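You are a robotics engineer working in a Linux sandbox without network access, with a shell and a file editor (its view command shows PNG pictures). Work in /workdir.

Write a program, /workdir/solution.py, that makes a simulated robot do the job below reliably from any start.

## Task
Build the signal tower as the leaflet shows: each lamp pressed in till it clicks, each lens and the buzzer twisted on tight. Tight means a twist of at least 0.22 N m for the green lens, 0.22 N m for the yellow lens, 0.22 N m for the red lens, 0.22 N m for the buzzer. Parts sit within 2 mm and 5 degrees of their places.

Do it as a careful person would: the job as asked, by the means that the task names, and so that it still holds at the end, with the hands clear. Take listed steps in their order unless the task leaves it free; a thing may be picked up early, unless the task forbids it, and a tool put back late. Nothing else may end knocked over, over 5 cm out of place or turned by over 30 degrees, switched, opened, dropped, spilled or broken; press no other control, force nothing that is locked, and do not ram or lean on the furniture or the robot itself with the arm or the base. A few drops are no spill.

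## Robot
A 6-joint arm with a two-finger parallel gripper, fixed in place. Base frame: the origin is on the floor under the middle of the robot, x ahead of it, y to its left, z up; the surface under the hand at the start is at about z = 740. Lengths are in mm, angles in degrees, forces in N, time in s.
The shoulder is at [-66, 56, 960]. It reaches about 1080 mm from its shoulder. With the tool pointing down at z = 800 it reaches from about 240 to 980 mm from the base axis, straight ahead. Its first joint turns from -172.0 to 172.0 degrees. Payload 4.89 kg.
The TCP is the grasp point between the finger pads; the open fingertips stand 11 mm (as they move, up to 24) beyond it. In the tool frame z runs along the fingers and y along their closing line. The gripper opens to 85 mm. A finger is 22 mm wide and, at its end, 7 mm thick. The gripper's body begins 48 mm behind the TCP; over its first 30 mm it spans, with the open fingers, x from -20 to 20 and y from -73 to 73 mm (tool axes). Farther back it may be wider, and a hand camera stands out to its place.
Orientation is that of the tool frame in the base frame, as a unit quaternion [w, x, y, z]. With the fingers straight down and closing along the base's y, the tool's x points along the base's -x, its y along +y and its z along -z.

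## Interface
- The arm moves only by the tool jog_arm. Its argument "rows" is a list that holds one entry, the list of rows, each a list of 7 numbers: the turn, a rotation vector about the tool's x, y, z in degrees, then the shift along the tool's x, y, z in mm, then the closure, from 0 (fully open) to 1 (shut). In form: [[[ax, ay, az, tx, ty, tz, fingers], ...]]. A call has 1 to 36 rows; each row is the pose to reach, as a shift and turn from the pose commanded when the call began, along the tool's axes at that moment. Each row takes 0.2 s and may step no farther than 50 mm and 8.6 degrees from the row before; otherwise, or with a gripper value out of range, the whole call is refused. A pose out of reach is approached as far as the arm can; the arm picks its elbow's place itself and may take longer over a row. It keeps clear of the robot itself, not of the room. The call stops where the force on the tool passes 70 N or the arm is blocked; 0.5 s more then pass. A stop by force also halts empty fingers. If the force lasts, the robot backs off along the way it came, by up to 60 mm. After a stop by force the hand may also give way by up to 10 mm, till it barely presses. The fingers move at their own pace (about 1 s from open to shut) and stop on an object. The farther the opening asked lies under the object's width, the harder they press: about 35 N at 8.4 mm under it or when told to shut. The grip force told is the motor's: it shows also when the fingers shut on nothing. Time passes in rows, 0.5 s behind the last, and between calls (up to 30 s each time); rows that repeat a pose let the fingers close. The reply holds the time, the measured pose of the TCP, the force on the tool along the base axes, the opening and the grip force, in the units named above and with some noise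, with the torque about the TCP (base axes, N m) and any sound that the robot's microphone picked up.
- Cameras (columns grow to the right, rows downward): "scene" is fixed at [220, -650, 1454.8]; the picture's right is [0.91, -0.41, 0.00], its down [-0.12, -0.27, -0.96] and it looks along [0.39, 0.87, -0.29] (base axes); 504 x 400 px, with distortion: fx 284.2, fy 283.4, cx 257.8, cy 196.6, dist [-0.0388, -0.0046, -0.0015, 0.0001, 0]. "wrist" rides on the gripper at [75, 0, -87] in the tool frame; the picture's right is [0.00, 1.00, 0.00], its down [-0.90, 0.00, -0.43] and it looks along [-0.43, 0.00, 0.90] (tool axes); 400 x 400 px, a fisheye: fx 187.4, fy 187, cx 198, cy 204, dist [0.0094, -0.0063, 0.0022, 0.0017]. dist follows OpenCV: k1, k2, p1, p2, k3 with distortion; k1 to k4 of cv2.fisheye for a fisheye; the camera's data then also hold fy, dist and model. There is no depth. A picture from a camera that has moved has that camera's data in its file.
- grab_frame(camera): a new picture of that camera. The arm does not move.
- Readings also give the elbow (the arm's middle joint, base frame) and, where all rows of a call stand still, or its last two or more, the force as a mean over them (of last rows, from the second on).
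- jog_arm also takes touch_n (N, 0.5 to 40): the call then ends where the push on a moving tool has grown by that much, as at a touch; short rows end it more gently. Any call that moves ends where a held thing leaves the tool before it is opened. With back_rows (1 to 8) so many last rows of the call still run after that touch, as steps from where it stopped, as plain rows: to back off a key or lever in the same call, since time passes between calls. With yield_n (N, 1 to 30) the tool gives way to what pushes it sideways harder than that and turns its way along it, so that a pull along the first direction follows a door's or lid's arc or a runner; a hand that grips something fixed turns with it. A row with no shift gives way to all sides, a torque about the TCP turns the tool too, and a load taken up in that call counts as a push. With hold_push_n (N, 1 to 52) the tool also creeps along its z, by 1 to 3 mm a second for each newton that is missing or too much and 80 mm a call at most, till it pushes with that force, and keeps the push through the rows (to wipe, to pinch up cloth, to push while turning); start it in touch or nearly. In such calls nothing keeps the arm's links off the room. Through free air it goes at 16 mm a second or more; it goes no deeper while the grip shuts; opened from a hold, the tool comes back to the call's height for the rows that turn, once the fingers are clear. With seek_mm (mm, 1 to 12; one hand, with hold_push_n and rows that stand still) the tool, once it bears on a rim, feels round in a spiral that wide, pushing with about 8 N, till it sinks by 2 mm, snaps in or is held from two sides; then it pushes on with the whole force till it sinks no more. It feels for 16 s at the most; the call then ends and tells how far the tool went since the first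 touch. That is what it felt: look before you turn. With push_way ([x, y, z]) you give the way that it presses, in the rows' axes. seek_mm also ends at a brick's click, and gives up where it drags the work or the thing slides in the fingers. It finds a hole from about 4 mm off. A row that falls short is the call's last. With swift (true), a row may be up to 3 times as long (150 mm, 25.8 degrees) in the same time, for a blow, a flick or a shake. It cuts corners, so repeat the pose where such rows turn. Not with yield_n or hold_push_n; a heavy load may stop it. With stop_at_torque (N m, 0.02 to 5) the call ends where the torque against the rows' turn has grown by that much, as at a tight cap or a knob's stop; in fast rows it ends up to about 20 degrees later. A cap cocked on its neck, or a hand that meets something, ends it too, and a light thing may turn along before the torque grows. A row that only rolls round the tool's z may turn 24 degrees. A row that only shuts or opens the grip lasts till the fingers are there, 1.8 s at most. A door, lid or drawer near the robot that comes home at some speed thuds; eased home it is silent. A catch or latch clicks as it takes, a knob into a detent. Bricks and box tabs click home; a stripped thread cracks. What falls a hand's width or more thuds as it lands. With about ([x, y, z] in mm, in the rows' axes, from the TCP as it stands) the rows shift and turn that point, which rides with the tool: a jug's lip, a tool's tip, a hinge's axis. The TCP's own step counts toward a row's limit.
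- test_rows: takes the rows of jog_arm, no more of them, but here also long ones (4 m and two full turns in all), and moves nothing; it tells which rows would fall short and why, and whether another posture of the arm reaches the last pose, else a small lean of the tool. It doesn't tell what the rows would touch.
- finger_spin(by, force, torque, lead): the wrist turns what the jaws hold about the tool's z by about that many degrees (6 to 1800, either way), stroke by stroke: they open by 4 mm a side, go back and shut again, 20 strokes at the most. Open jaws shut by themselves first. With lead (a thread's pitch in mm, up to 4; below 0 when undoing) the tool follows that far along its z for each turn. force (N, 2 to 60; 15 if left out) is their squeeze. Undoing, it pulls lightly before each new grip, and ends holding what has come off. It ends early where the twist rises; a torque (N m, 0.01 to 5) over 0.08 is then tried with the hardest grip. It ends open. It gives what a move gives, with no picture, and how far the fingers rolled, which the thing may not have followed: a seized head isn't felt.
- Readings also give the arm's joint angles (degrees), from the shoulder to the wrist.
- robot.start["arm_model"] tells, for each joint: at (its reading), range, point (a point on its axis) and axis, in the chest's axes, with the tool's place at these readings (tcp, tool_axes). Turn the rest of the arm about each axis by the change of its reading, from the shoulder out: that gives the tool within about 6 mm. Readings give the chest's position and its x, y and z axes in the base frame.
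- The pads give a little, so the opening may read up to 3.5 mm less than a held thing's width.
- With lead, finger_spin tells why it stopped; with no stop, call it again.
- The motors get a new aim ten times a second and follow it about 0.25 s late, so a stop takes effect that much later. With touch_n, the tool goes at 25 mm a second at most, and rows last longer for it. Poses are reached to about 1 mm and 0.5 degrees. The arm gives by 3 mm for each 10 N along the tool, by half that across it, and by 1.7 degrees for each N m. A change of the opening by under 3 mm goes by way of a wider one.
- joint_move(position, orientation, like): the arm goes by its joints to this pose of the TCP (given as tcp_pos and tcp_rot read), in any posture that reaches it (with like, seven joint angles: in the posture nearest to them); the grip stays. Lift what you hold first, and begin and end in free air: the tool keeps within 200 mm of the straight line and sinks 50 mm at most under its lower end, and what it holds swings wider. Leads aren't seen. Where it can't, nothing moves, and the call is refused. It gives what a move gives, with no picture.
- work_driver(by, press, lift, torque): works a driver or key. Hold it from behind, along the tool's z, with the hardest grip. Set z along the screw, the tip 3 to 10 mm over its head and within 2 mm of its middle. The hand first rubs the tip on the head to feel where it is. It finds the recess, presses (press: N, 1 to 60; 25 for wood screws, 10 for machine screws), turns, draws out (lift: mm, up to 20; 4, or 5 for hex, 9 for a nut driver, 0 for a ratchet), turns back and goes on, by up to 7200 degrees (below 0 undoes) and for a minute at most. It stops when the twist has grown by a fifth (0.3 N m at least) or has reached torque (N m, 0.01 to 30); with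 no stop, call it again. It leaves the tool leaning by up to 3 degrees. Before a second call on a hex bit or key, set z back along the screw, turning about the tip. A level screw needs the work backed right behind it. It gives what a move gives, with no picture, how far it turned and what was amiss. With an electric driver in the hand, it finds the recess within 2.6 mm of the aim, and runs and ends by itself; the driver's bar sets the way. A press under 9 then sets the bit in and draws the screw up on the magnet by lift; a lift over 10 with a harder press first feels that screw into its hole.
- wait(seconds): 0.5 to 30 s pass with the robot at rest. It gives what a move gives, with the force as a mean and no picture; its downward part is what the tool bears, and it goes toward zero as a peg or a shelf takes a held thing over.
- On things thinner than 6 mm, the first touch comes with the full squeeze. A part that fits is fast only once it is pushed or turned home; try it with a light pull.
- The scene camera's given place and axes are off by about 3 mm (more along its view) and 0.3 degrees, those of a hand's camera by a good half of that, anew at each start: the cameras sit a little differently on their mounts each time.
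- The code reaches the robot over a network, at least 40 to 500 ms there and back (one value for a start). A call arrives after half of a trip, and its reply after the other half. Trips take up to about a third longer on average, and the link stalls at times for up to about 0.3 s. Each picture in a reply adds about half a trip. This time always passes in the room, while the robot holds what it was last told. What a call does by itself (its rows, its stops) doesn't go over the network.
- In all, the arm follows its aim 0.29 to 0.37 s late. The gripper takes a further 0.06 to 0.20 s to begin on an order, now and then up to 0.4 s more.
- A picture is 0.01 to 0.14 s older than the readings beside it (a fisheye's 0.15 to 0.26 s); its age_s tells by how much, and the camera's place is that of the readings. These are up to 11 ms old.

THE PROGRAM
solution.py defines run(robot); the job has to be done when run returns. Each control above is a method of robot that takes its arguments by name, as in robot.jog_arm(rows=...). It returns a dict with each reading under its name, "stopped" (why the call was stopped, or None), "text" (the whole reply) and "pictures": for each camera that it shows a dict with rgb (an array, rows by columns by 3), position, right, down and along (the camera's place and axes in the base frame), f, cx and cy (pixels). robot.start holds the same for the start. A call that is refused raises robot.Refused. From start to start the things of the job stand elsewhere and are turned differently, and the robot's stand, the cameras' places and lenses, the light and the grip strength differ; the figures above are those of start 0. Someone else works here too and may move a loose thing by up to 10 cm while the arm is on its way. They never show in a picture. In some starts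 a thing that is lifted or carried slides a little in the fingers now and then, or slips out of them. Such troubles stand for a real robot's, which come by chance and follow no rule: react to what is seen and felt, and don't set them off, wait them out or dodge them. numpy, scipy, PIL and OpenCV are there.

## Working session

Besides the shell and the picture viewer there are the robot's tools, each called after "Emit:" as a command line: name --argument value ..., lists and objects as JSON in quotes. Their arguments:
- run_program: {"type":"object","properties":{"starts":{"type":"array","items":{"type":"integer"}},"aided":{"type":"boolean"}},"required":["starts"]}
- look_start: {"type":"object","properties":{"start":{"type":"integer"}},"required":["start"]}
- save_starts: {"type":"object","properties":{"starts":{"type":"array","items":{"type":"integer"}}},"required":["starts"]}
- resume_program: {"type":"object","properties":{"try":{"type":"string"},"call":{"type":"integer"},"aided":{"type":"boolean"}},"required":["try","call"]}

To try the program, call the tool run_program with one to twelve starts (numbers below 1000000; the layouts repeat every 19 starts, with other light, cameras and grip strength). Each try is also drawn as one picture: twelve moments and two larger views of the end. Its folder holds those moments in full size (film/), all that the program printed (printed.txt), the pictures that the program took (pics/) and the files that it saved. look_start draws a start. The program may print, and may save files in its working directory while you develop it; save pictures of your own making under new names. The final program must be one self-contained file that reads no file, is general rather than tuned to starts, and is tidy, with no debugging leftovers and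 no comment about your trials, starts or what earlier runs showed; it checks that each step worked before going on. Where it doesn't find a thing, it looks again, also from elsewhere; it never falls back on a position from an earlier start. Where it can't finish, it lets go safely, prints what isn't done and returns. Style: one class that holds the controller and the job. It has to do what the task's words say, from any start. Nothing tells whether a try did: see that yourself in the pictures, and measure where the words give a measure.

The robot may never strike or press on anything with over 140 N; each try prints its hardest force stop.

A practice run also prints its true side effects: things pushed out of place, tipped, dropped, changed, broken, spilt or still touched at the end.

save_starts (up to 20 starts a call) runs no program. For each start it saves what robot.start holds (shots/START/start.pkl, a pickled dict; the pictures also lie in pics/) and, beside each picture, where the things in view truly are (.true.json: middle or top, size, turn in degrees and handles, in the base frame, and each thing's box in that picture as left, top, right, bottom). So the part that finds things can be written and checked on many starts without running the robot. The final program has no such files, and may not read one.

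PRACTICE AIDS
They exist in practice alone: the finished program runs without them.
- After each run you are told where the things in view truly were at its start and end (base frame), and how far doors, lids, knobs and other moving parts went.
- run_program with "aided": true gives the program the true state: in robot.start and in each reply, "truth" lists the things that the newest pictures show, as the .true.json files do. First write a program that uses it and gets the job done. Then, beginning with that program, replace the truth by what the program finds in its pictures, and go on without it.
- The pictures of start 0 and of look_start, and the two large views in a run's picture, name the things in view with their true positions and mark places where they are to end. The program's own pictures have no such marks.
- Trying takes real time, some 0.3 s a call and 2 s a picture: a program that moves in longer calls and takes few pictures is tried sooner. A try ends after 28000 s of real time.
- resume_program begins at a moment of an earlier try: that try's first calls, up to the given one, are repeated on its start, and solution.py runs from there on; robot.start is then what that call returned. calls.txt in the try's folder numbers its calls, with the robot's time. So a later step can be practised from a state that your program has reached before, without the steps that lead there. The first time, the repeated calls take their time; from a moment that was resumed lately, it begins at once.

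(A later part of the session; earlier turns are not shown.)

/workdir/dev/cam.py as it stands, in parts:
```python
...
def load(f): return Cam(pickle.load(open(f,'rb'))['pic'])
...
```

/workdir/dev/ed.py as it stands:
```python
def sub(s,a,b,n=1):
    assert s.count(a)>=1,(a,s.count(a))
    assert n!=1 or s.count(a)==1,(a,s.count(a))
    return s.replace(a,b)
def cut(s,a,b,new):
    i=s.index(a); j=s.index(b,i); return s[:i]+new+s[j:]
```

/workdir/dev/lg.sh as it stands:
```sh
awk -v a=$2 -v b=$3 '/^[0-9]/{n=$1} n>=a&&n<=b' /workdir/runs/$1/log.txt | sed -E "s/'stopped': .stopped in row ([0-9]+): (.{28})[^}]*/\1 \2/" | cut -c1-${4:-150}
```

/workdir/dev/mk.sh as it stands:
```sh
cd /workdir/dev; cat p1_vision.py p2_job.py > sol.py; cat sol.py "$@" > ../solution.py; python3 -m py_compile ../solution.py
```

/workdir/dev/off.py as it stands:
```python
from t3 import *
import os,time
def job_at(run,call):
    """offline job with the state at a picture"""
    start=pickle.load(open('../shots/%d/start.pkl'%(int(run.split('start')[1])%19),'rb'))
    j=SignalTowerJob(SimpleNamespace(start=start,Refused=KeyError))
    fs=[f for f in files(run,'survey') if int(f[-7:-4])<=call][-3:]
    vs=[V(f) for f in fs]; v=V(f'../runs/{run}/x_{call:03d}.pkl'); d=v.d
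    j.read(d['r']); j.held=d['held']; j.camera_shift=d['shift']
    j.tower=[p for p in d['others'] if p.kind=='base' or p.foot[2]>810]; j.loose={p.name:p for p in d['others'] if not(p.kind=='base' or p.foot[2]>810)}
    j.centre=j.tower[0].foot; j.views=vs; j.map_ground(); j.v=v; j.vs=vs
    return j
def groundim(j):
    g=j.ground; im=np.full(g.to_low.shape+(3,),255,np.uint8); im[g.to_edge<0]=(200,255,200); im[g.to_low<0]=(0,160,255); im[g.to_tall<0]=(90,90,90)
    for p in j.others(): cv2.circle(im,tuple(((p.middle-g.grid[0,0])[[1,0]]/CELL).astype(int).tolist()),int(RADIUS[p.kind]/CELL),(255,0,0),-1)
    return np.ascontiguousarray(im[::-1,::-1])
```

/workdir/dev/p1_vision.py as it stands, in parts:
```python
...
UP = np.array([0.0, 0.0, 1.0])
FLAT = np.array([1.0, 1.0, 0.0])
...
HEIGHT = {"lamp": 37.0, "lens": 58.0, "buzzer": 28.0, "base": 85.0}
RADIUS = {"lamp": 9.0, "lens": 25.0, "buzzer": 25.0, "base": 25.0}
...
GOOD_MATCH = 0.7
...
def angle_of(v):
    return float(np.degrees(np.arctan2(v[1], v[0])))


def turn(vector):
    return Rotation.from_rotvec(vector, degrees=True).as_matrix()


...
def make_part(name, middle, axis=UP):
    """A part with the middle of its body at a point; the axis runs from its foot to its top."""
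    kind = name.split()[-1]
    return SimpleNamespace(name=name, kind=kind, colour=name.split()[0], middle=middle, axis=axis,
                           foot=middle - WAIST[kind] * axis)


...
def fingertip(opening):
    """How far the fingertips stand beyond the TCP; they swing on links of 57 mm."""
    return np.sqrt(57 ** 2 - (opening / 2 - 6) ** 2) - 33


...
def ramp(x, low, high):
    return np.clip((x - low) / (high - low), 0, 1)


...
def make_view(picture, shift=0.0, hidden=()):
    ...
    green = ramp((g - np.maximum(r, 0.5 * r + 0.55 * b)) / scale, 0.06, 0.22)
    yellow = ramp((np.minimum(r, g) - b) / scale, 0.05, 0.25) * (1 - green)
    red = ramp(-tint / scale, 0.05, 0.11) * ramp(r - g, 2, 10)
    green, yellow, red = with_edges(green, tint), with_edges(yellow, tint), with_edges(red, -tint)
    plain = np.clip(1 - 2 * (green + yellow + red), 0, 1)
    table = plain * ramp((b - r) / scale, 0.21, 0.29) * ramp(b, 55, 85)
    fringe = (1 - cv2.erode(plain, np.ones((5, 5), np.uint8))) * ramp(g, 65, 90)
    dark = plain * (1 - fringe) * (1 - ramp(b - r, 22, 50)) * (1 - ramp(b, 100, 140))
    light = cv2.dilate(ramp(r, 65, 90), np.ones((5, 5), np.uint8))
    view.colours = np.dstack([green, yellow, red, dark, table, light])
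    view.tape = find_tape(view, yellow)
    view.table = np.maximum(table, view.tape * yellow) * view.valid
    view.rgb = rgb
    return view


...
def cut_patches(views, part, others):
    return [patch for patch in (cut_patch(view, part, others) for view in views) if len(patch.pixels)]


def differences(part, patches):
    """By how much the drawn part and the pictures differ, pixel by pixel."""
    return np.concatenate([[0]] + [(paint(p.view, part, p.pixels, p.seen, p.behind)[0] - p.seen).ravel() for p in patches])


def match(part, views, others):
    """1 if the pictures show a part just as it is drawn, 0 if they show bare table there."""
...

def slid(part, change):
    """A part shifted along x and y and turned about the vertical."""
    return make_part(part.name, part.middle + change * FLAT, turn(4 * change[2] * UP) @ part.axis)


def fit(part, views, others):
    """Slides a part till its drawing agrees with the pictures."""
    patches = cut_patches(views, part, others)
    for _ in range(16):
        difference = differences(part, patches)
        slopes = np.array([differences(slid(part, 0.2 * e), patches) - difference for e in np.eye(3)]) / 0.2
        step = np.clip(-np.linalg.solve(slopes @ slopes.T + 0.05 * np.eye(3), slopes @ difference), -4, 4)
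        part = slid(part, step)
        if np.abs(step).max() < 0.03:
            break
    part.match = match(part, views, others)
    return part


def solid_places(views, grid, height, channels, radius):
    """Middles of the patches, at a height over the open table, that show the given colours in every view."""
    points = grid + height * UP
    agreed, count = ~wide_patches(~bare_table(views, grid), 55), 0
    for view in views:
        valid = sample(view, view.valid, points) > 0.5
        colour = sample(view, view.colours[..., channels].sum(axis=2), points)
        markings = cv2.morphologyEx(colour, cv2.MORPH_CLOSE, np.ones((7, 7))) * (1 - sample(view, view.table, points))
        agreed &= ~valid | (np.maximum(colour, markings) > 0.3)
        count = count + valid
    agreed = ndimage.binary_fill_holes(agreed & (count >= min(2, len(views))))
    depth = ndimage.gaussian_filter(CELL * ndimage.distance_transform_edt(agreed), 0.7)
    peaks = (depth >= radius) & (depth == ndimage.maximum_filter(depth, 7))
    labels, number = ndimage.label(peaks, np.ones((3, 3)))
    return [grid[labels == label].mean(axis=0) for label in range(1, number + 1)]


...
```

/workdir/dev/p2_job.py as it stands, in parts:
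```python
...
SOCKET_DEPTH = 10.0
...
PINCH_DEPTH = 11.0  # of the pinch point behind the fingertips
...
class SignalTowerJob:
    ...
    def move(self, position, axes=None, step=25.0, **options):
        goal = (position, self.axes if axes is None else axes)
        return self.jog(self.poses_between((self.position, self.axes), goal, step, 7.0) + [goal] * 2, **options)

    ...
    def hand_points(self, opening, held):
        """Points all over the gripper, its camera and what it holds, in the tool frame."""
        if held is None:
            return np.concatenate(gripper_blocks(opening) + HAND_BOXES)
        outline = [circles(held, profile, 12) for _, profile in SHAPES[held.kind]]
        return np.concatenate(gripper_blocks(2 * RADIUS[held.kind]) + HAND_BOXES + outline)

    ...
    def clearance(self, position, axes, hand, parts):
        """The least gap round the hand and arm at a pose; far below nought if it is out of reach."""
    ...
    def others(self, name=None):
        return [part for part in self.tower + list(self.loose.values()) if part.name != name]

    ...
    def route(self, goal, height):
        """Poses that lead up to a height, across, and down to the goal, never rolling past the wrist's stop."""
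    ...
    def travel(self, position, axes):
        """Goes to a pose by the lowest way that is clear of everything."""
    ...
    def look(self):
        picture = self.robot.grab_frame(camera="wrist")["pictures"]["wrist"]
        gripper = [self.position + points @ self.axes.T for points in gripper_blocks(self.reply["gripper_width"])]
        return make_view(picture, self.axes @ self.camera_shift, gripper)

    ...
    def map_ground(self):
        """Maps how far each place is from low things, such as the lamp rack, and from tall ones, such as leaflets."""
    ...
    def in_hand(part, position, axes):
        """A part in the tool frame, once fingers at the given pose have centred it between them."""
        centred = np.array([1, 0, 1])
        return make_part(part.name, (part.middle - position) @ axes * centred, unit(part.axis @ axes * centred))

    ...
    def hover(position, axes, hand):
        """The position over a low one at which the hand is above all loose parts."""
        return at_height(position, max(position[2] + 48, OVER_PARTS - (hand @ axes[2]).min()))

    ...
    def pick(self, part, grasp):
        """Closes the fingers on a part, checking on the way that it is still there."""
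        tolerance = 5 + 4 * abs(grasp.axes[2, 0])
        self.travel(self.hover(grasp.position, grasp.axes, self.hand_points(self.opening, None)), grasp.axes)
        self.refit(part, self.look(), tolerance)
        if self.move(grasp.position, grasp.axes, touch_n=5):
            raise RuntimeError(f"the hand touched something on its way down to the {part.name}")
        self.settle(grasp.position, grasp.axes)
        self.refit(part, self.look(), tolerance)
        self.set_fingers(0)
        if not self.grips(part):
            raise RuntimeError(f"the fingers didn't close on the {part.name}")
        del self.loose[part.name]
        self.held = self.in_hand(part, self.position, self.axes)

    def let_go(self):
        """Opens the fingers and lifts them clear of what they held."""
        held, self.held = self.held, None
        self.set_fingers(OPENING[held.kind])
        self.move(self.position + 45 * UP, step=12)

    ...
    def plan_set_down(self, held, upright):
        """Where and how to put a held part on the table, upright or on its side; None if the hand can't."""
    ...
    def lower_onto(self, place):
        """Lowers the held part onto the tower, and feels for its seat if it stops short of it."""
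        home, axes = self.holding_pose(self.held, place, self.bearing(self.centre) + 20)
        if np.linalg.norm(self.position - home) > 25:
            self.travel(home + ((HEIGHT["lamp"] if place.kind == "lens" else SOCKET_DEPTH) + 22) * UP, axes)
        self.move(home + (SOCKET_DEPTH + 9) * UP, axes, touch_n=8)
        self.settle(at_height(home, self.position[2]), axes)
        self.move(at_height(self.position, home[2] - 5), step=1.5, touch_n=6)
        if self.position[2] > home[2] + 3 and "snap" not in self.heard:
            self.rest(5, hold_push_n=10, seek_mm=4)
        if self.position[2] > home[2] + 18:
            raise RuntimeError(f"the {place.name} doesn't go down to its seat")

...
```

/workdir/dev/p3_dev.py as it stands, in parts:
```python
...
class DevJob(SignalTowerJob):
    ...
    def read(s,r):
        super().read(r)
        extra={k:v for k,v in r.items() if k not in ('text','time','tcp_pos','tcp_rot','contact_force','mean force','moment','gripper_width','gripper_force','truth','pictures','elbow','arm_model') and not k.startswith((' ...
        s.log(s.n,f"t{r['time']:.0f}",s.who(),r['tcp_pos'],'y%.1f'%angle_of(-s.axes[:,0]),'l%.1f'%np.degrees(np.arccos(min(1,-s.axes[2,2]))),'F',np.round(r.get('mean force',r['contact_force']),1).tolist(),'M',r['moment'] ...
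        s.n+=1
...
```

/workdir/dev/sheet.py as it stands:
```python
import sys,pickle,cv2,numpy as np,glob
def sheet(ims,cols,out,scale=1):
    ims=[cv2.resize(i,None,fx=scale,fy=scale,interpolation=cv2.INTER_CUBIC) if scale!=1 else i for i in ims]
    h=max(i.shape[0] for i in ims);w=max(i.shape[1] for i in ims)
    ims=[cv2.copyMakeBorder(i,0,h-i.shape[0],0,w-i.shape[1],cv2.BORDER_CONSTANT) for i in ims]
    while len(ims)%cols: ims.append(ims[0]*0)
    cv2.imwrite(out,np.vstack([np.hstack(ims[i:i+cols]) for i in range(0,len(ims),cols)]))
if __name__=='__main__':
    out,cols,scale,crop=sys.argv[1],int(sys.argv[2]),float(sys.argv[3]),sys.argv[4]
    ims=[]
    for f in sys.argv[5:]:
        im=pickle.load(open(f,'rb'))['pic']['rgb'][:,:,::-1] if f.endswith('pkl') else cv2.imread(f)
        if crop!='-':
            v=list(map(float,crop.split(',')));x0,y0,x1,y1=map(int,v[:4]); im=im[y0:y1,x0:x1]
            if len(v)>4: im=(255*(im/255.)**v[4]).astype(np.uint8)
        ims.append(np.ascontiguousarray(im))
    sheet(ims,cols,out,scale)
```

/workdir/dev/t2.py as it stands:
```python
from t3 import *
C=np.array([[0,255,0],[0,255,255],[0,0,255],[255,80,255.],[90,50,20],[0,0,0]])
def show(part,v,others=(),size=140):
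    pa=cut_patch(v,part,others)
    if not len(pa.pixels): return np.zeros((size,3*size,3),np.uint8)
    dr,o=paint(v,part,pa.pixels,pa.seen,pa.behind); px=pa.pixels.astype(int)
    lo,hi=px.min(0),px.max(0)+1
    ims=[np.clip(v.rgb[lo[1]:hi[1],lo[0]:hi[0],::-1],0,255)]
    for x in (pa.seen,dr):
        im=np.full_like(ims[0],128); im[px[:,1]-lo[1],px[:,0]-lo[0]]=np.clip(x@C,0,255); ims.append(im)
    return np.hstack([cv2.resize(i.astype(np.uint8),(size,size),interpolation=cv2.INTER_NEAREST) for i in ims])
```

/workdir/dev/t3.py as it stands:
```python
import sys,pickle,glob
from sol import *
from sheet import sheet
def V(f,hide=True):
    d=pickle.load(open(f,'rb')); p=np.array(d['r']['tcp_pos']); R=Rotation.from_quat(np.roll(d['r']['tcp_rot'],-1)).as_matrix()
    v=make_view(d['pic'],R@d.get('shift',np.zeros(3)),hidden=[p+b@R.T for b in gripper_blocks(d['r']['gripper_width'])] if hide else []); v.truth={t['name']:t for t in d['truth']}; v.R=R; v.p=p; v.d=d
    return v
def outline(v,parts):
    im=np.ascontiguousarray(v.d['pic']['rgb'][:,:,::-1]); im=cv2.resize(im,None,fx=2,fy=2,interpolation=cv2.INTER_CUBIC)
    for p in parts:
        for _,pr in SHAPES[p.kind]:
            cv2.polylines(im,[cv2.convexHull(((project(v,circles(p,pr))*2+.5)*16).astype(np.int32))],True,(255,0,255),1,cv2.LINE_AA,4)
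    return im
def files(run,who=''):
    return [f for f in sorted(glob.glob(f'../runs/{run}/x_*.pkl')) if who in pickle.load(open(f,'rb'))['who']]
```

View /workdir/view/a.png

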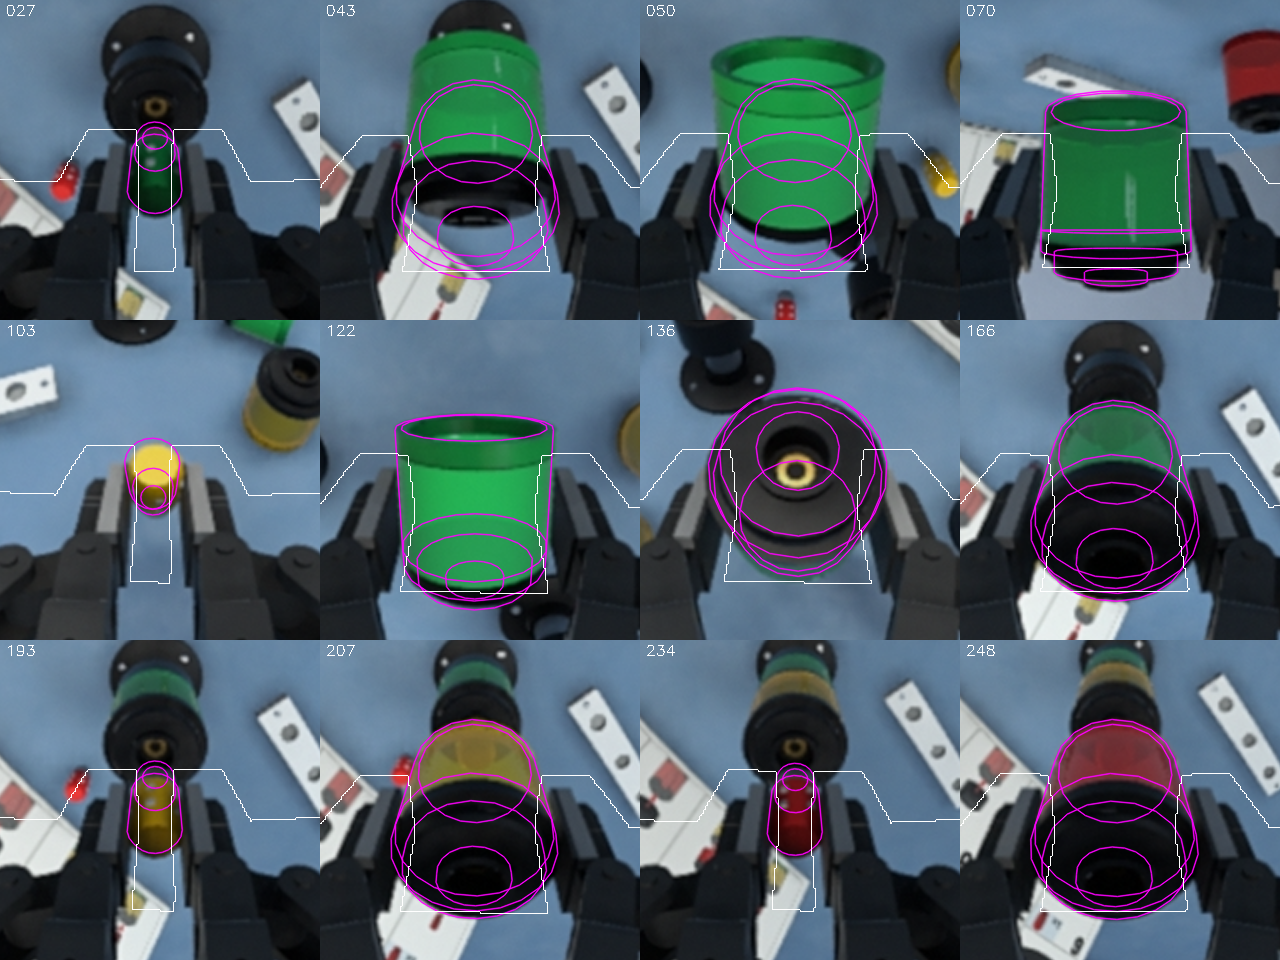

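```bash
cd /workdir/dev && python3 - <<'E'
from ed import *
s=open('p1_vision.py').read()
s=cut(s,'def slid(','def solid_places','''def slid(part, change, frame):
    """A part shifted along two axes of a frame and turned about the third."""
    return make_part(part.name, part.middle + frame @ (change * FLAT), turn(4 * change[2] * frame[:, 2]) @ part.axis)


def fit(part, views, others, frame=np.eye(3)):
    """Slides a part in a frame's first plane till its drawing agrees with the pictures."""
    patches = cut_patches(views, part, others)
    for _ in range(16):
        difference = differences(part, patches)
        slopes = np.array([differences(slid(part, 0.2 * e, frame), patches) - difference for e in np.eye(3)]) / 0.2
        step = np.clip(-np.linalg.solve(slopes @ slopes.T + 0.05 * np.eye(3), slopes @ difference), -4, 4)
        part = slid(part, step, frame)
        if np.abs(step).max() < 0.03:
            break
    part.match = match(part, views, others)
    return part


''')
open('p1_vision.py','w').write(s)
E
sh mk.sh p3_dev.py
cat > t6.py <<'E'
from t3 import *
import time
from multiprocessing import Pool
def one(f):
    d=pickle.load(open(f,'rb'))
    if not d.get('held'): return
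    v=V(f); h=d['held']
    if h.name not in v.truth: return
    p=make_part(h.name,v.p+v.R@h.middle,v.R@h.axis); t=v.truth[h.name]
    t0=time.time()
    m0=match(p,[v],d['others']); q=fit(p,[v],d['others'],v.R[:,[2,0,1]])
    c=lambda p:p.foot+HEIGHT[p.kind]/2*p.axis
    e0=((t['centre']-c(p))@v.R)[[0,2]]; e1=((t['centre']-c(q))@v.R)[[0,2]]
    sl=lambda p:angle_of((p.axis@v.R)[[2,0]])
    return (h.kind,round(sl(p)/5)*5%360,f"{f[8:-4]:18s} {h.name:11s} sl{sl(p):5.0f} m0 {m0:.2f} m {q.match:.2f} slide {e0.round(1)} {t['tilt']-np.degrees(np.arccos(min(1,p.axis[2]))):.0f} err {e1.round(1)} dt {(sl(q)-sl(p)+180)%360-180:.1f} {d['who'][:8]}")
if __name__=='__main__':
    fs=sum([sorted(glob.glob(f'../runs/{a}*/x_*.pkl')) for a in sys.argv[1:]],[])
    for r in sorted(filter(None,Pool(4).map(one,fs))): print(r[2])
E
nproc; OMP_NUM_THREADS=1 python3 t6.py 019
```

```text
2
019_start3/x_167   buzzer      sl  180 m0 0.53 m 0.89 slide [-0.5  0.2] -0 err [ 7.4 -4.9] dt 30.4 lower_on
019_start7/x_275   buzzer      sl  180 m0 0.68 m 0.72 slide [-0.4  2.3] 2 err [ 2.3 -2.1] dt -4.0 lower_on
019_start9/x_191   buzzer      sl -180 m0 0.39 m 0.82 slide [0.4 0.2] -0 err [ 6.2 -3.3] dt 31.8 lower_on
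019_start7/x_103   yellow lamp sl  125 m0 0.88 m 0.97 slide [0.1 0.2] 1 err [ 22.2 -32.5] dt -12.7 set_down
019_start3/x_028   red lamp    sl  180 m0 0.88 m 0.98 slide [0.1 0.4] -0 err [ 1.7 -3.6] dt -8.8 set_down
019_start3/x_042   green lamp  sl  180 m0 0.92 m 0.97 slide [-0.8 -0.5] -0 err [ 2.  -7.6] dt 1.3 lower_on
019_start3/x_086   yellow lamp sl  180 m0 0.88 m 0.96 slide [0.2 0.2] 1 err [  8.9 -17.3] dt 8.2 lower_on
019_start3/x_126   red lamp    sl -180 m0 0.87 m 0.98 slide [-0.  1.] -0 err [  5.4 -12.8] dt 3.3 lower_on
019_start7/x_027   green lamp  sl  180 m0 0.94 m 0.97 slide [-1.   0.2] -0 err [-6.7 12. ] dt -15.3 lower_on
019_start7/x_193   yellow lamp sl -180 m0 0.93 m 0.97 slide [-0.9 -0.2] -0 err [ 3.6 -3.4] dt -4.7 lower_on
019_start7/x_234   red lamp    sl  180 m0 0.97 m 0.98 slide [-0.4  0.7] -0 err [-0.3  2.5] dt -4.4 lower_on
019_start9/x_058   green lamp  sl -180 m0 0.92 m 0.95 slide [-1.2  0.1] 1 err [-0.9 -1. ] dt -4.5 lower_on
019_start9/x_100   yellow lamp sl -180 m0 0.87 m 0.95 slide [-1.1  0.1] -0 err [ 3.9 -9.3] dt -3.4 lower_on
019_start9/x_147   red lamp    sl -180 m0 0.94 m 0.98 slide [-1.6  0. ] -0 err [-1.5 -2. ] dt -4.3 lower_on
019_start9/x_041   green lamp  sl -145 m0 0.74 m 0.95 slide [ 0.9 -1.3] 1 err [-15.3  25.2] dt -55.7 set_down
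019_start7/x_136   green lens  sl  125 m0 0.87 m 0.98 slide [ 0. -0.] -0 err [1.8 1.8] dt -1.5 set_down
019_start3/x_058   green lens  sl -180 m0 0.85 m 0.94 slide [ 0.4 -0.1] -0 err [ 1.  -6.9] dt 4.4 lower_on
019_start3/x_100   yellow lens sl  180 m0 0.89 m 0.96 slide [-0.4  0.2] -0 err [ 0.8 -6.5] dt 3.9 lower_on
019_start3/x_141   red lens    sl  180 m0 0.86 m 0.97 slide [-0.1  0.3] -0 err [ 0.9 -7.4] dt 4.3 lower_on
019_start7/x_043   green lens  sl  180 m0 0.48 m 0.92 slide [ 7.7 13.6] 38 err [-0.1  4.6] dt 37.3 lower_on
019_start7/x_050   green lens  sl  180 m0 -0.12 m 0.46 slide [12.2  2.3] 90 err [ 0.1 -3.5] dt 52.5 set_down
019_start7/x_166   green lens  sl -180 m0 0.94 m 0.99 slide [-0.7  0. ] -0 err [ 0.6 -1.3] dt 3.3 lower_on
019_start7/x_207   yellow lens sl -180 m0 0.94 m 0.98 slide [-0.9  0.1] -0 err [ 0.6 -1.4] dt 2.8 lower_on
019_start7/x_248   red lens    sl -180 m0 0.94 m 0.99 slide [-0.7  0.1] -0 err [ 0.5 -0.8] dt 3.1 lower_on
019_start9/x_074   green lens  sl -180 m0 0.86 m 0.98 slide [0.4 0.5] -0 err [ 0.7 -5.2] dt 3.4 lower_on
019_start9/x_117   yellow lens sl -180 m0 0.89 m 0.98 slide [-1.   0.5] -0 err [ 0.3 -5.6] dt 2.7 lower_on
019_start9/x_166   red lens    sl -180 m0 0.92 m 0.98 slide [-0.4  0.1] -0 err [ 0.7 -5. ] dt 3.6 lower_on
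019_start9/x_027   yellow lens sl -155 m0 0.97 m 0.99 slide [-1.2  0.8] -0 err [-0.3 -2.6] dt 2.7 set_down
019_start7/x_070   green lens  sl -133 m0 0.81 m 0.99 slide [-0.3  0.9] 3 err [-1.6  5.3] dt 5.1 set_down
019_start7/x_122   green lens  sl -105 m0 0.92 m 0.99 slide [-0.3  0.5] 0 err [-0.4  3.1] dt 3.1 set_down
```

```bash
cd /workdir/dev && python3 - <<'E'
from t2 import *
fs=['019_start3/x_167','019_start7/x_275','019_start9/x_191','019_start3/x_058','019_start3/x_086','019_start9/x_041']
ims=[]
for f in fs:
    v=V('../runs/'+f+'.pkl'); h=v.d['held']; p=make_part(h.name,v.p+v.R@h.middle,v.R@h.axis)
    im=outline(v,[p])[330:630,250:550]; im=(255*(im/255.)**.6).astype(np.uint8)
    ims.append(np.hstack([cv2.resize(im,(190,190)),show(p,v,v.d['others'],190)]))
    print(v.d['shift'], (v.d['pic']['position']-v.p)@v.R)
sheet(ims,2,'../view/a.png')
E
```

```text
[-0.09922828  0.53100715  0.        ] [ 74.72514582   1.27065303 -86.96406167]
[-1.05676142  0.47219277  0.        ] [ 7.57075904e+01 -4.21194222e-02 -8.70411913e+01]
[0.34814223 0.50745444 0.        ] [ 76.31855386  -0.26277733 -87.10923765]
[-0.09922828  0.53100715  0.        ] [ 74.73783908   1.39159296 -86.90597724]
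[-0.09922828  0.53100715  0.        ] [ 74.83802537   1.22278835 -87.13652935]
[0.34814223 0.50745444 0.        ] [ 75.52928127  -0.98915669 -87.31356848]
```

View /workdir/view/a.png

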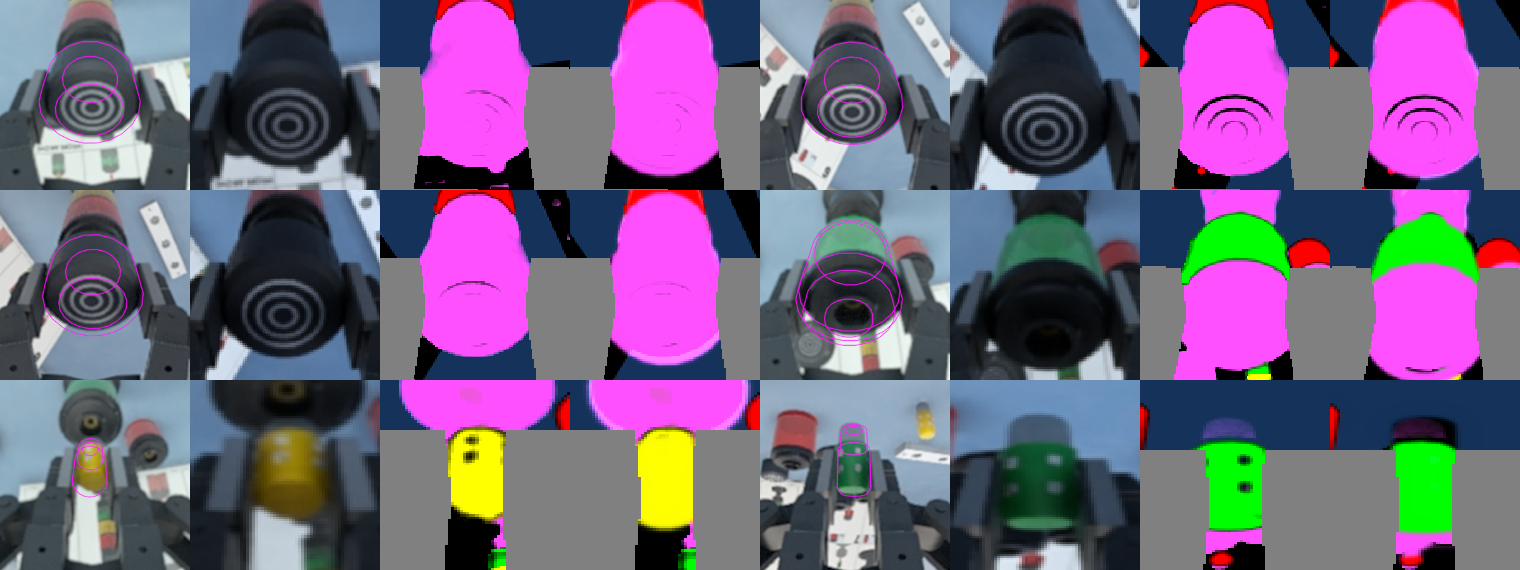

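```bash
cd /workdir/dev && python3 - <<'E'
from ed import *
s=open('p1_vision.py').read()
s=cut(s,'def slid(','def solid_places','''def slid(part, change):
    """A part shifted along x and y and turned about the vertical."""
    return make_part(part.name, part.middle + change * FLAT, turn(4 * change[2] * UP) @ part.axis)


def fit(part, views, others):
    """Slides a part till its drawing agrees with the pictures."""
    patches = cut_patches(views, part, others)
    for _ in range(16):
        difference = differences(part, patches)
        slopes = np.array([differences(slid(part, 0.2 * e), patches) - difference for e in np.eye(3)]) / 0.2
        step = np.clip(-np.linalg.solve(slopes @ slopes.T + 0.05 * np.eye(3), slopes @ difference), -4, 4)
        part = slid(part, step)
        if np.abs(step).max() < 0.03:
            break
    part.match = match(part, views, others)
    return part


''')
s=sub(s,"    light = cv2.dilate(ramp(r, 65, 90), np.ones((5, 5), np.uint8))\n","    light = cv2.erode(cv2.dilate(ramp(r, 55, 75), np.ones((11, 11), np.uint8)), np.ones((7, 7), np.uint8))\n")
open('p1_vision.py','w').write(s)
E
sh mk.sh p3_dev.py
cat > t6.py <<'E'
from t3 import *
import time
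from multiprocessing import Pool
def one(f):
    d=pickle.load(open(f,'rb'))
    if not d.get('held'): return
    v=V(f); h=d['held']
    if h.name not in v.truth: return
    W=lambda h:make_part(h.name,v.p+v.R@h.middle,v.R@h.axis)
    p=W(h); t=v.truth[h.name]
    t0=time.time()
    pinch=(fingertip(2*RADIUS[h.kind])-PINCH_DEPTH)*UP
    m0=match(p,[v],d['others']); res=[]
    for sag in (0,5,10,15):
        for tilt in range(-90,91,10):
            T=turn([0,tilt,0]); q=W(make_part(h.name,pinch+T@(h.middle-sag*v.R[2]-pinch),T@h.axis))
            res.append((match(q,[v],d['others']),sag,tilt,q))
    m,sag,tilt,q=max(res,key=lambda r:r[0])
    c=lambda p:p.foot+HEIGHT[p.kind]/2*p.axis
    e0=((t['centre']-c(p))@v.R)[[0,2]]; e1=((t['centre']-c(q))@v.R)[[0,2]]
    sl=lambda p:angle_of((p.axis@v.R)[[2,0]])
    R={(s,t):m for m,s,t,_ in res}
    return (h.kind,round(sl(p)/5)*5%360,f"{f[8:-4]:17s} {h.name:11s} sl{sl(p):5.0f} m0 {m0:.2f} m {m:.2f} {sag} {tilt} slide {e0.round(0)} {t['tilt']-np.degrees(np.arccos(min(1,p.axis[2]))):.0f} err {e1.round(0)} | "+' '.join('%.2f'%R[k] for k in [(0,20),(0,-20),(10,0),(10,30),(10,-30)])+' %.1fs'%(time.time()-t0))
if __name__=='__main__':
    fs=sum([sorted(glob.glob(f'../runs/{a}*/x_*.pkl')) for a in sys.argv[1:]],[])
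    for r in sorted(filter(None,Pool(2).map(one,fs))): print(r[2])
E
OMP_NUM_THREADS=1 python3 t6.py 019
```

```text
019_start3/x_167  buzzer      sl  180 m0 0.73 m 0.95 0 70 slide [-1.  0.] -0 err [-5.  3.] | 0.85 0.48 0.60 0.51 0.63 0.8s
019_start7/x_275  buzzer      sl  180 m0 0.89 m 0.93 0 80 slide [-0.  2.] 2 err [-4.  5.] | 0.77 0.58 0.63 0.51 0.71 0.8s
019_start9/x_191  buzzer      sl -180 m0 0.54 m 0.96 0 70 slide [0. 0.] -0 err [-4.  3.] | 0.73 0.35 0.52 0.49 0.52 0.8s
019_start7/x_103  yellow lamp sl  125 m0 0.88 m 0.93 5 0 slide [0. 0.] 1 err [ 4. -3.] | 0.89 0.71 0.81 0.89 0.40 0.2s
019_start3/x_028  red lamp    sl  180 m0 0.88 m 0.97 5 -10 slide [0. 0.] -0 err [ 3. -4.] | 0.71 0.80 0.75 0.43 0.87 0.2s
019_start3/x_042  green lamp  sl  180 m0 0.92 m 0.95 0 70 slide [-1. -1.] -0 err [-11.   7.] | 0.90 0.77 0.79 0.51 0.86 0.3s
019_start3/x_086  yellow lamp sl  180 m0 0.88 m 0.95 5 90 slide [0. 0.] 1 err [-15.  10.] | 0.88 0.75 0.82 0.54 0.86 0.4s
019_start3/x_126  red lamp    sl -180 m0 0.87 m 0.97 5 0 slide [-0.  1.] -0 err [-0. -4.] | 0.88 0.67 0.88 0.55 0.83 0.5s
019_start7/x_027  green lamp  sl  180 m0 0.94 m 0.97 0 90 slide [-1.  0.] -0 err [-12.  11.] | 0.81 0.78 0.65 0.44 0.74 0.3s
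019_start7/x_193  yellow lamp sl -180 m0 0.93 m 0.98 0 90 slide [-1. -0.] -0 err [-11.  10.] | 0.81 0.79 0.62 0.44 0.72 0.4s
019_start7/x_234  red lamp    sl  180 m0 0.97 m 0.99 0 90 slide [-0.  1.] -0 err [-10.  11.] | 0.87 0.77 0.68 0.48 0.73 0.4s
019_start9/x_058  green lamp  sl -180 m0 0.92 m 0.96 0 90 slide [-1.  0.] 1 err [-13.  11.] | 0.88 0.80 0.68 0.42 0.85 0.3s
019_start9/x_100  yellow lamp sl -180 m0 0.87 m 0.95 5 90 slide [-1.  0.] -0 err [-16.  11.] | 0.85 0.72 0.76 0.52 0.85 0.3s
019_start9/x_147  red lamp    sl -180 m0 0.94 m 0.97 0 60 slide [-2.  0.] -0 err [-10.   5.] | 0.92 0.80 0.78 0.52 0.78 0.4s
019_start9/x_041  green lamp  sl -145 m0 0.74 m 0.87 0 -30 slide [ 1. -1.] 1 err [ 6. -3.] | 0.70 0.82 0.53 0.45 0.77 0.4s
019_start7/x_136  green lens  sl  125 m0 0.87 m 0.93 0 10 slide [ 0. -0.] -0 err [-0.  1.] | 0.81 0.51 0.90 0.77 0.55 0.6s
019_start3/x_058  green lens  sl -180 m0 0.85 m 0.90 5 0 slide [ 0. -0.] -0 err [ 0. -5.] | 0.59 0.72 0.81 0.57 0.73 0.8s
019_start3/x_100  yellow lens sl  180 m0 0.89 m 0.91 5 0 slide [-0.  0.] -0 err [-0. -5.] | 0.60 0.73 0.79 0.57 0.73 1.0s
019_start3/x_141  red lens    sl  180 m0 0.86 m 0.93 5 0 slide [-0.  0.] -0 err [-0. -5.] | 0.58 0.74 0.83 0.57 0.75 1.1s
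019_start7/x_043  green lens  sl  180 m0 0.48 m 0.94 10 40 slide [ 8. 14.] 38 err [-2.  7.] | 0.66 0.19 0.35 0.82 0.16 0.7s
019_start7/x_050  green lens  sl  180 m0 -0.12 m 0.91 10 90 slide [12.  2.] 90 err [-3.  7.] | 0.16 -0.30 -0.15 0.22 -0.35 0.7s
019_start7/x_166  green lens  sl -180 m0 0.94 m 0.94 0 0 slide [-1.  0.] -0 err [-1.  0.] | 0.67 0.66 0.64 0.60 0.52 0.7s
019_start7/x_207  yellow lens sl -180 m0 0.94 m 0.94 0 0 slide [-1.  0.] -0 err [-1.  0.] | 0.65 0.70 0.65 0.58 0.58 1.0s
019_start7/x_248  red lens    sl -180 m0 0.94 m 0.94 0 0 slide [-1.  0.] -0 err [-1.  0.] | 0.67 0.66 0.64 0.61 0.54 1.0s
019_start9/x_074  green lens  sl -180 m0 0.86 m 0.94 5 0 slide [0. 0.] -0 err [ 0. -5.] | 0.58 0.75 0.81 0.56 0.74 0.7s
019_start9/x_117  yellow lens sl -180 m0 0.89 m 0.94 5 0 slide [-1.  1.] -0 err [-1. -4.] | 0.56 0.73 0.79 0.54 0.71 0.9s
019_start9/x_166  red lens    sl -180 m0 0.92 m 0.92 0 0 slide [-0.  0.] -0 err [-0.  0.] | 0.61 0.71 0.76 0.58 0.66 1.0s
019_start9/x_027  yellow lens sl -155 m0 0.97 m 0.97 0 0 slide [-1.  1.] -0 err [-1.  1.] | 0.69 0.61 0.59 0.74 0.18 1.0s
019_start7/x_070  green lens  sl -133 m0 0.81 m 0.95 0 20 slide [-0.  1.] 3 err [-1. -1.] | 0.95 0.51 0.28 0.59 0.07 0.5s
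019_start7/x_122  green lens  sl -105 m0 0.92 m 0.95 0 90 slide [-0.  1.] 0 err [-7.  1.] | 0.87 0.75 0.69 0.68 0.56 0.6s
```

```bash
cd /workdir/dev && python3 - <<'E'
from ed import *
s=open('p1_vision.py').read()
s=sub(s,"    light = cv2.erode(cv2.dilate(ramp(r, 55, 75), np.ones((11, 11), np.uint8)), np.ones((7, 7), np.uint8))\n","    light = cv2.dilate(ramp(r, 65, 90), np.ones((5, 5), np.uint8))\n")
open('p1_vision.py','w').write(s)
s=open('p2_job.py').read()
s=sub(s,'''    def let_go(self):
''','''    def check_hold(self):
        """Looks whether the held part has sagged or swung in the fingers, and if so notes how it hangs."""
        view, held = self.look(), self.held
        pinch = (fingertip(2 * RADIUS[held.kind]) - PINCH_DEPTH) * UP

        def agreement(pose):
            return match(make_part(pose.name, self.position + self.axes @ pose.middle, self.axes @ pose.axis),
                         [view], self.others())

        if agreement(held) < GOOD_MATCH:
            swings = [turn([0, angle, 0]) for angle in range(-90, 91, 10)]
            self.held = max((make_part(held.name, pinch + swing @ (held.middle + sag * UP - pinch), swing @ held.axis)
                             for sag in (0, 6, 12, 18) for swing in swings), key=agreement)
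            if agreement(self.held) > agreement(held) + 0.2:
                raise RuntimeError(f"the {held.name} has slid in the fingers")
            self.held = held

    def let_go(self):
''')
s=sub(s,'''        self.move(home + (SOCKET_DEPTH + 9) * UP, axes, touch_n=8)
''','''        if place.kind == "lens":  # one that hangs askew would knock against its lamp
            self.check_hold()
        self.move(home + (SOCKET_DEPTH + 9) * UP, axes, touch_n=8)
''')
open('p2_job.py','w').write(s)
E
sh mk.sh p3_dev.py; sh lg.sh 019_start7 88 110 170; cat ../runs/019_start7/printed.txt
```

```text
88 t207 travel<survey [570.9, 318.3, 1103.7] y31.8 l25.0 F [-0.3, 0.2, 0.0] M 0.02 w 84.6 0.1 
89 PIC survey 
90 t211 travel<survey [622.1, 513.5, 1075.1] y10.6 l8.1 F [0.2, 0.1, 0.1] M -0.01 w 84.6 0.0 
91 PIC survey 
  SURVEY yellow lens [550. 315. 766.] [0. 0. 1.] m 0.86 [-1.6 -1.1  0. ] 0
  SURVEY red lamp [781. 411. 764.] [0. 0. 1.] m 0.90 [-0.1 -0.3  0.5] 0
  SURVEY red lens [495. 553. 766.] [0. 0. 1.] m 0.89 [-2.1  1.2  0. ] 0
  SURVEY buzzer [744. 188. 754.] [0. 0. 1.] m 0.94 [-0.1 -0.9  0. ] 0
  SURVEY green lens [638. 292. 765.] [0.71 0.7  0.  ] m 0.91 [-0.4  0.1  0. ] 90
  SURVEY yellow lamp [672. 256. 749.] [ 0.54 -0.84  0.  ] m 0.91 [-2.  -0.9  0. ] 90
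92 t223 travel<look_down_on [741.9, 285.4, 828.9] y22.7 l0.3 F [-0.0, 0.1, 0.1] M -0.02 w 35.5 0.0 
93 PIC look_down_on<measure 
  FIT yellow lamp [672.5 256.9 749. ] [ 0.51 -0.86  0.  ] d 0.0 m 0.92 [-1.6  0.   0. ] 90
94 t230 travel<pick [675.2, 249.1, 839.4] y120.6 l34.7 F [-0.0, 0.2, 0.2] M -0.02 w 35.5 0.1 
95 PIC pick<fetch 
  FIT yellow lamp [672.  257.6 749. ] [ 0.53 -0.85  0.  ] d 0.8 m 0.94 [-2.1  0.7  0. ] 90
96 t234 pick<fetch [676.1, 251.2, 768.3] y121.4 l35.1 F [0.0, 0.0, 0.1] M 0.01 w 35.5 0.0 
97 t235 settle<pick [676.6, 249.9, 768.3] y121.3 l35.1 F [-0.2, 0.3, 0.1] M -0.02 w 35.5 0.1 
98 PIC pick<fetch 
  FIT yellow lamp [669.5 261.1 749. ] [ 0.56 -0.83  0.  ] d 5.2 m 0.81 [-4.9  4.1  0. ] 90
99 t238 set_fingers<pick [676.7, 249.9, 768.5] y121.4 l35.1 F [0.1, 0.1, 0.2] M 0.0 w 17.7 21.7 
  SETDOWN yellow lamp
100 t240 back_off [677.2, 250.6, 779.5] y121.4 l35.0 F [-0.2, -0.3, -0.2] M 0.03 w 17.7 22.3 
101 t242 back_off [676.9, 251.4, 825.3] y121.1 l35.4 F [-0.3, -0.2, 0.2] M 0.02 w 17.7 21.8 
  SETDOWN yellow lamp
102 t247 travel<set_down [479.2, 425.1, 845.2] y164.0 l54.8 F [0.1, -0.2, -0.3] M -0.01 w 17.7 21.9 
103 PIC set_down<back_off HELD yellow lamp true-est [0.1 0.5 0.2] tilt 1 est 0.2
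104 t251 set_down<back_off [478.9, 425.9, 787.1] y164.0 l54.8 F [-0.4, 0.1, -0.1] M -0.01 w 17.7 21.7 
105 t254 set_down<back_off [478.0, 426.4, 772.8] y163.8 l54.9 F [-0.1, -0.1, 0.4] M 0.01 w 17.7 21.7 {14 the force on the tool change}
106 t256 set_fingers<let_go [478.0, 426.4, 772.8] y163.8 l54.9 F [-0.2, -0.2, 0.2] M 0.0 w 36.1 0.0 
107 t258 let_go<set_down [477.6, 426.1, 816.9] y163.8 l54.9 F [-0.1, 0.1, -0.0] M -0.02 w 36.1 0.0 
108 t264 travel<survey [767.5, 278.5, 1077.0] y53.1 l8.2 F [0.4, 0.4, 0.2] M 0.01 w 85.3 0.0 
109 PIC survey 
110 t267 travel<survey [571.6, 319.8, 1102.3] y31.8 l24.7 F [-0.0, 0.2, 0.1] M 0.03 w 85.3 0.0 
Setback: the green lens doesn't go down to its seat.
  @ 47
Setback: the green lens left the fingers.
  @ 84
Setback: there is no clear way for the hand.
  @ 100
Setback: the green lens left the fingers.
  @ 150
The signal tower is built.
cpu 50
```

```bash
cd /workdir/dev && cat > /tmp/a.py <<'E'
import sys; sys.path.insert(0,'/workdir/dev')
from off import *
j=job_at('019_start7',98)
j.views.append(V('../runs/019_start7/x_093.pkl')); j.map_ground()
part=j.loose.pop('yellow lamp'); j.opening=0; j.reply['gripper_width']=17.7
j.held=j.in_hand(part,j.position,j.axes)
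plan=j.plan_set_down(j.held,True); print(plan.position,angle_of(-plan.axes[:,0]))
hand=j.hand_points(0,j.held); goal=(j.hover(plan.position,plan.axes,hand),plan.axes)
print(j.clearance(j.position,j.axes,hand,j.others()),j.clearance(*goal,hand,j.others()))
for h in (850,900,1000):
    print([int(j.clearance(*p,hand,j.others())) for p in j.route(goal,h)])
E
python3 /tmp/a.py
```

```text
[478.88572758 425.82687018 772.58879306] 163.86071118929397
1.6401006344820175 73.13794024448349
[-1, 1, 11, 24, 38, 38, 30, 27, 27, 31, 24, 17, 15, 17, 24, 32, 43, 56, 71, 74, 74, 73]
[0, 4, 16, 32, 50, 68, 86, 86, 80, 77, 75, 72, 66, 63, 62, 62, 64, 69, 77, 86, 97, 110, 110, 97, 84, 73]
[0, 4, 18, 34, 52, 70, 89, 106, 116, 127, 141, 155, 155, 148, 143, 140, 138, 138, 140, 143, 148, 154, 162, 168, 174, 181, 189, 189, 173, 156, 141, 126, 113, 100, 85, 73]
```

```bash
cd /workdir/dev && python3 - <<'E'
from ed import *
s=open('p2_job.py').read()
s=sub(s,'''        """Closes the fingers on a part, checking on the way that it is still there."""
        tolerance = 5 + 4 * abs(grasp.axes[2, 0])
        self.travel(self.hover(grasp.position, grasp.axes, self.hand_points(self.opening, None)), grasp.axes)
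''','''        """Grips a part and lifts it, checking on the way down that it is still there."""
        tolerance = 5 + 4 * abs(grasp.axes[2, 0])
        above = self.hover(grasp.position, grasp.axes, self.hand_points(self.opening, None))
        self.travel(above, grasp.axes)
''')
s=sub(s,'''        self.held = self.in_hand(part, self.position, self.axes)

''','''        self.held = self.in_hand(part, self.position, self.axes)
        self.move(above, grasp.axes, step=15)

''')
open('p2_job.py','w').write(s)
E
sh mk.sh p3_dev.py
```

```text
(no output)
```

Emit:
run_program --starts '[10,11,12,13,14,16,17,18]' --aided true

```text
start 10: the program ran to its end; ended at 359 s after 204 calls; force stops 0; side effects: none; picture: runs/020_start10/film.png
truly, at the start (base frame, mm): green lamp middle [687.0, 325.0, 758.0], turned 69.0 degrees; green lens middle [535.0, 341.0, 769.0], turned -100.0 degrees; yellow lamp middle [634.0, 543.0, 758.0], turned 59.0 degrees; yellow lens middle [518.0, 452.0, 769.0], turned -110.0 degrees; red lamp middle [735.0, 337.0, 758.0], turned -165.0 degrees; red lens middle [710.0, 187.0, 769.0], turned 26.0 degrees; buzzer middle [467.0, 208.0, 754.0], turned 44.0 degrees
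truly, at the end (base frame, mm): green lens middle [628.0, 385.0, 844.0], turned -127.0 degrees; yellow lens middle [628.0, 385.0, 892.0], turned -154.0 degrees; red lens middle [628.0, 385.0, 941.0], turned 19.0 degrees; buzzer middle [628.0, 385.0, 974.0], turned 26.0 degrees; signal tower leaflet middle [887.0, 385.0, 873.0], turned -90.0 degrees
Setback: the yellow lens isn't where it should be.
  @ 87
The signal tower is built.
cpu 15

start 11: the program ran to its end; ended at 438 s after 223 calls; force stops 0; side effects: none; picture: runs/020_start11/film.png
truly, at the start (base frame, mm): green lamp middle [712.0, 313.0, 758.0], turned 179.0 degrees; green lens middle [524.0, 564.0, 769.0], turned 80.0 degrees; yellow lamp middle [702.0, 609.0, 758.0], turned -82.0 degrees; yellow lens middle [709.0, 530.0, 769.0], turned 106.0 degrees; red lamp middle [534.0, 395.0, 758.0], turned -105.0 degrees; red lens middle [590.0, 280.0, 769.0], turned 94.0 degrees; buzzer middle [598.0, 430.0, 754.0], turned -4.0 degrees
truly, at the end (base frame, mm): green lens middle [678.0, 435.0, 844.0], turned 24.0 degrees; yellow lens middle [678.0, 435.0, 892.0], turned 87.0 degrees; red lens middle [678.0, 435.0, 941.0], turned 77.0 degrees; buzzer middle [678.0, 435.0, 974.0], turned -2.0 degrees; signal tower leaflet middle [925.0, 320.0, 873.0], turned -89.0 degrees
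Setback: the green lens isn't where it should be.
  @ 53
The signal tower is built.
cpu 18

start 12: the program ran to its end; ended at 492 s after 258 calls; force stops 0; side effects: none; picture: runs/020_start12/film.png
truly, at the start (base frame, mm): green lamp middle [437.0, 560.0, 758.0], turned 89.0 degrees; green lens middle [574.0, 687.0, 769.0], turned 34.0 degrees; yellow lamp middle [281.0, 553.0, 758.0], turned 144.0 degrees; yellow lens middle [207.0, 620.0, 769.0], turned 95.0 degrees; red lamp middle [465.0, 656.0, 758.0], turned -151.0 degrees; red lens middle [520.0, 860.0, 769.0], turned 75.0 degrees; buzzer middle [329.0, 782.0, 754.0], turned 87.0 degrees
truly, at the end (base frame, mm): green lens middle [415.0, 738.0, 844.0], turned 21.0 degrees; yellow lens middle [415.0, 738.0, 892.0], turned 57.0 degrees; red lens middle [415.0, 738.0, 941.0], turned 58.0 degrees; buzzer middle [415.0, 738.0, 974.0], turned 26.0 degrees; signal tower leaflet middle [246.0, 913.0, 873.0], turned 44.0 degrees
Setback: the green lens has slid in the fingers.
  @ 65
The signal tower is built.
cpu 19

start 13: the program ran to its end; ended at 431 s after 235 calls; force stops 0; side effects: none; picture: runs/020_start13/film.png
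truly, at the start (base frame, mm): green lamp middle [680.0, 816.0, 758.0], turned 174.0 degrees; green lens middle [576.0, 269.0, 769.0], turned -180.0 degrees; yellow lamp middle [464.0, 528.0, 758.0], turned -176.0 degrees; yellow lens middle [683.0, 368.0, 769.0], turned 51.0 degrees; red lamp middle [712.0, 604.0, 758.0], turned 161.0 degrees; red lens middle [559.0, 555.0, 769.0], turned 130.0 degrees; buzzer middle [613.0, 465.0, 754.0], turned 12.0 degrees
truly, at the end (base frame, mm): green lens middle [678.0, 535.0, 844.0], turned 168.0 degrees; yellow lens middle [678.0, 535.0, 892.0], turned 22.0 degrees; red lens middle [678.0, 535.0, 941.0], turned 98.0 degrees; buzzer middle [678.0, 535.0, 974.0], turned -12.0 degrees; signal tower leaflet middle [896.0, 471.0, 873.0], turned -89.0 degrees
missing ['green lamp']
Setback: the green lamp is nowhere to be seen.
  @ 31
The signal tower is built.
cpu 23

start 14: the program ran to its end; ended at 473 s after 220 calls; force stops 0; side effects: none; picture: runs/020_start14/film.png
truly, at the start (base frame, mm): green lamp middle [586.0, -307.0, 758.0], turned 75.0 degrees; green lens middle [648.0, -227.0, 769.0], turned 56.0 degrees; yellow lamp middle [779.0, -244.0, 758.0], turned -114.0 degrees; yellow lens middle [878.0, -175.0, 769.0], turned -88.0 degrees; red lamp middle [585.0, -134.0, 758.0], turned -88.0 degrees; red lens middle [816.0, -330.0, 769.0], turned 135.0 degrees; buzzer middle [661.0, -407.0, 754.0], turned -165.0 degrees
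truly, at the end (base frame, mm): green lens middle [716.0, -313.0, 844.0], turned 48.0 degrees; yellow lens middle [716.0, -313.0, 892.0], turned -126.0 degrees; red lens middle [716.0, -313.0, 941.0], turned 128.0 degrees; buzzer middle [716.0, -313.0, 974.0], turned -151.0 degrees; signal tower leaflet middle [915.0, -457.0, 873.0], turned -138.0 degrees
Setback: the green lens has slid in the fingers.
  @ 48
Setback: the green lens left the fingers.
  @ 71
The signal tower is built.
cpu 29

start 16: the program ran to its end; ended at 442 s after 219 calls; force stops 0; side effects: none; picture: runs/020_start16/film.png
truly, at the start (base frame, mm): green lamp middle [469.0, 409.0, 758.0], turned -21.0 degrees; green lens middle [575.0, 332.0, 769.0], turned 59.0 degrees; yellow lamp middle [654.0, 298.0, 758.0], turned -48.0 degrees; yellow lens middle [462.0, 324.0, 769.0], turned 27.0 degrees; red lamp middle [493.0, 756.0, 758.0], turned -3.0 degrees; red lens middle [528.0, 411.0, 769.0], turned -92.0 degrees; buzzer middle [647.0, 661.0, 754.0], turned 139.0 degrees
truly, at the end (base frame, mm): green lens middle [628.0, 435.0, 844.0], turned -1.0 degrees; yellow lens middle [628.0, 435.0, 892.0], turned 0.0 degrees; red lens middle [628.0, 435.0, 941.0], turned -119.0 degrees; buzzer middle [628.0, 435.0, 974.0], turned 94.0 degrees; signal tower leaflet middle [803.0, 332.0, 873.0], turned -85.0 degrees
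Setback: the buzzer isn't where it should be.
  @ 181
The signal tower is built.
cpu 15

start 17: the program ran to its end; ended at 473 s after 216 calls; force stops 0; side effects: none; picture: runs/020_start17/film.png
truly, at the start (base frame, mm): green lamp middle [631.0, -319.0, 758.0], turned 148.0 degrees; green lens middle [663.0, -246.0, 769.0], turned -171.0 degrees; yellow lamp middle [569.0, -206.0, 758.0], turned -139.0 degrees; yellow lens middle [474.0, -17.0, 769.0], turned -37.0 degrees; red lamp middle [602.0, 100.0, 758.0], turned 49.0 degrees; red lens middle [445.0, 111.0, 769.0], turned -33.0 degrees; buzzer middle [548.0, -291.0, 754.0], turned 177.0 degrees; signal tower leaflet middle [838.0, -199.0, 873.0], turned -91.0 degrees
truly, at the end (base frame, mm): green lens middle [628.0, -115.0, 844.0], turned 160.0 degrees; yellow lens middle [628.0, -115.0, 892.0], turned -71.0 degrees; red lens middle [628.0, -115.0, 941.0], turned -86.0 degrees; buzzer middle [628.0, -115.0, 974.0], turned 171.0 degrees; signal tower leaflet middle [838.0, -199.0, 873.0], turned -91.0 degrees
The signal tower is built.
cpu 14

start 18: the program ran to its end; ended at 389 s after 193 calls; force stops 0; side effects: none; picture: runs/020_start18/film.png
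truly, at the start (base frame, mm): green lamp middle [635.0, 331.0, 758.0], turned 115.0 degrees; green lens middle [523.0, 315.0, 769.0], turned -172.0 degrees; yellow lamp middle [511.0, 534.0, 758.0], turned -7.0 degrees; yellow lens middle [461.0, 612.0, 769.0], turned 63.0 degrees; red lens middle [580.0, 206.0, 769.0], turned -12.0 degrees; buzzer middle [665.0, 548.0, 754.0], turned 143.0 degrees
truly, at the end (base frame, mm): green lens middle [628.0, 435.0, 844.0], turned 166.0 degrees; yellow lens middle [628.0, 435.0, 892.0], turned 20.0 degrees; red lens middle [628.0, 435.0, 941.0], turned -20.0 degrees; buzzer middle [628.0, 435.0, 974.0], turned 114.0 degrees; signal tower leaflet middle [837.0, 514.0, 873.0], turned -87.0 degrees
The signal tower is built.
cpu 16
```

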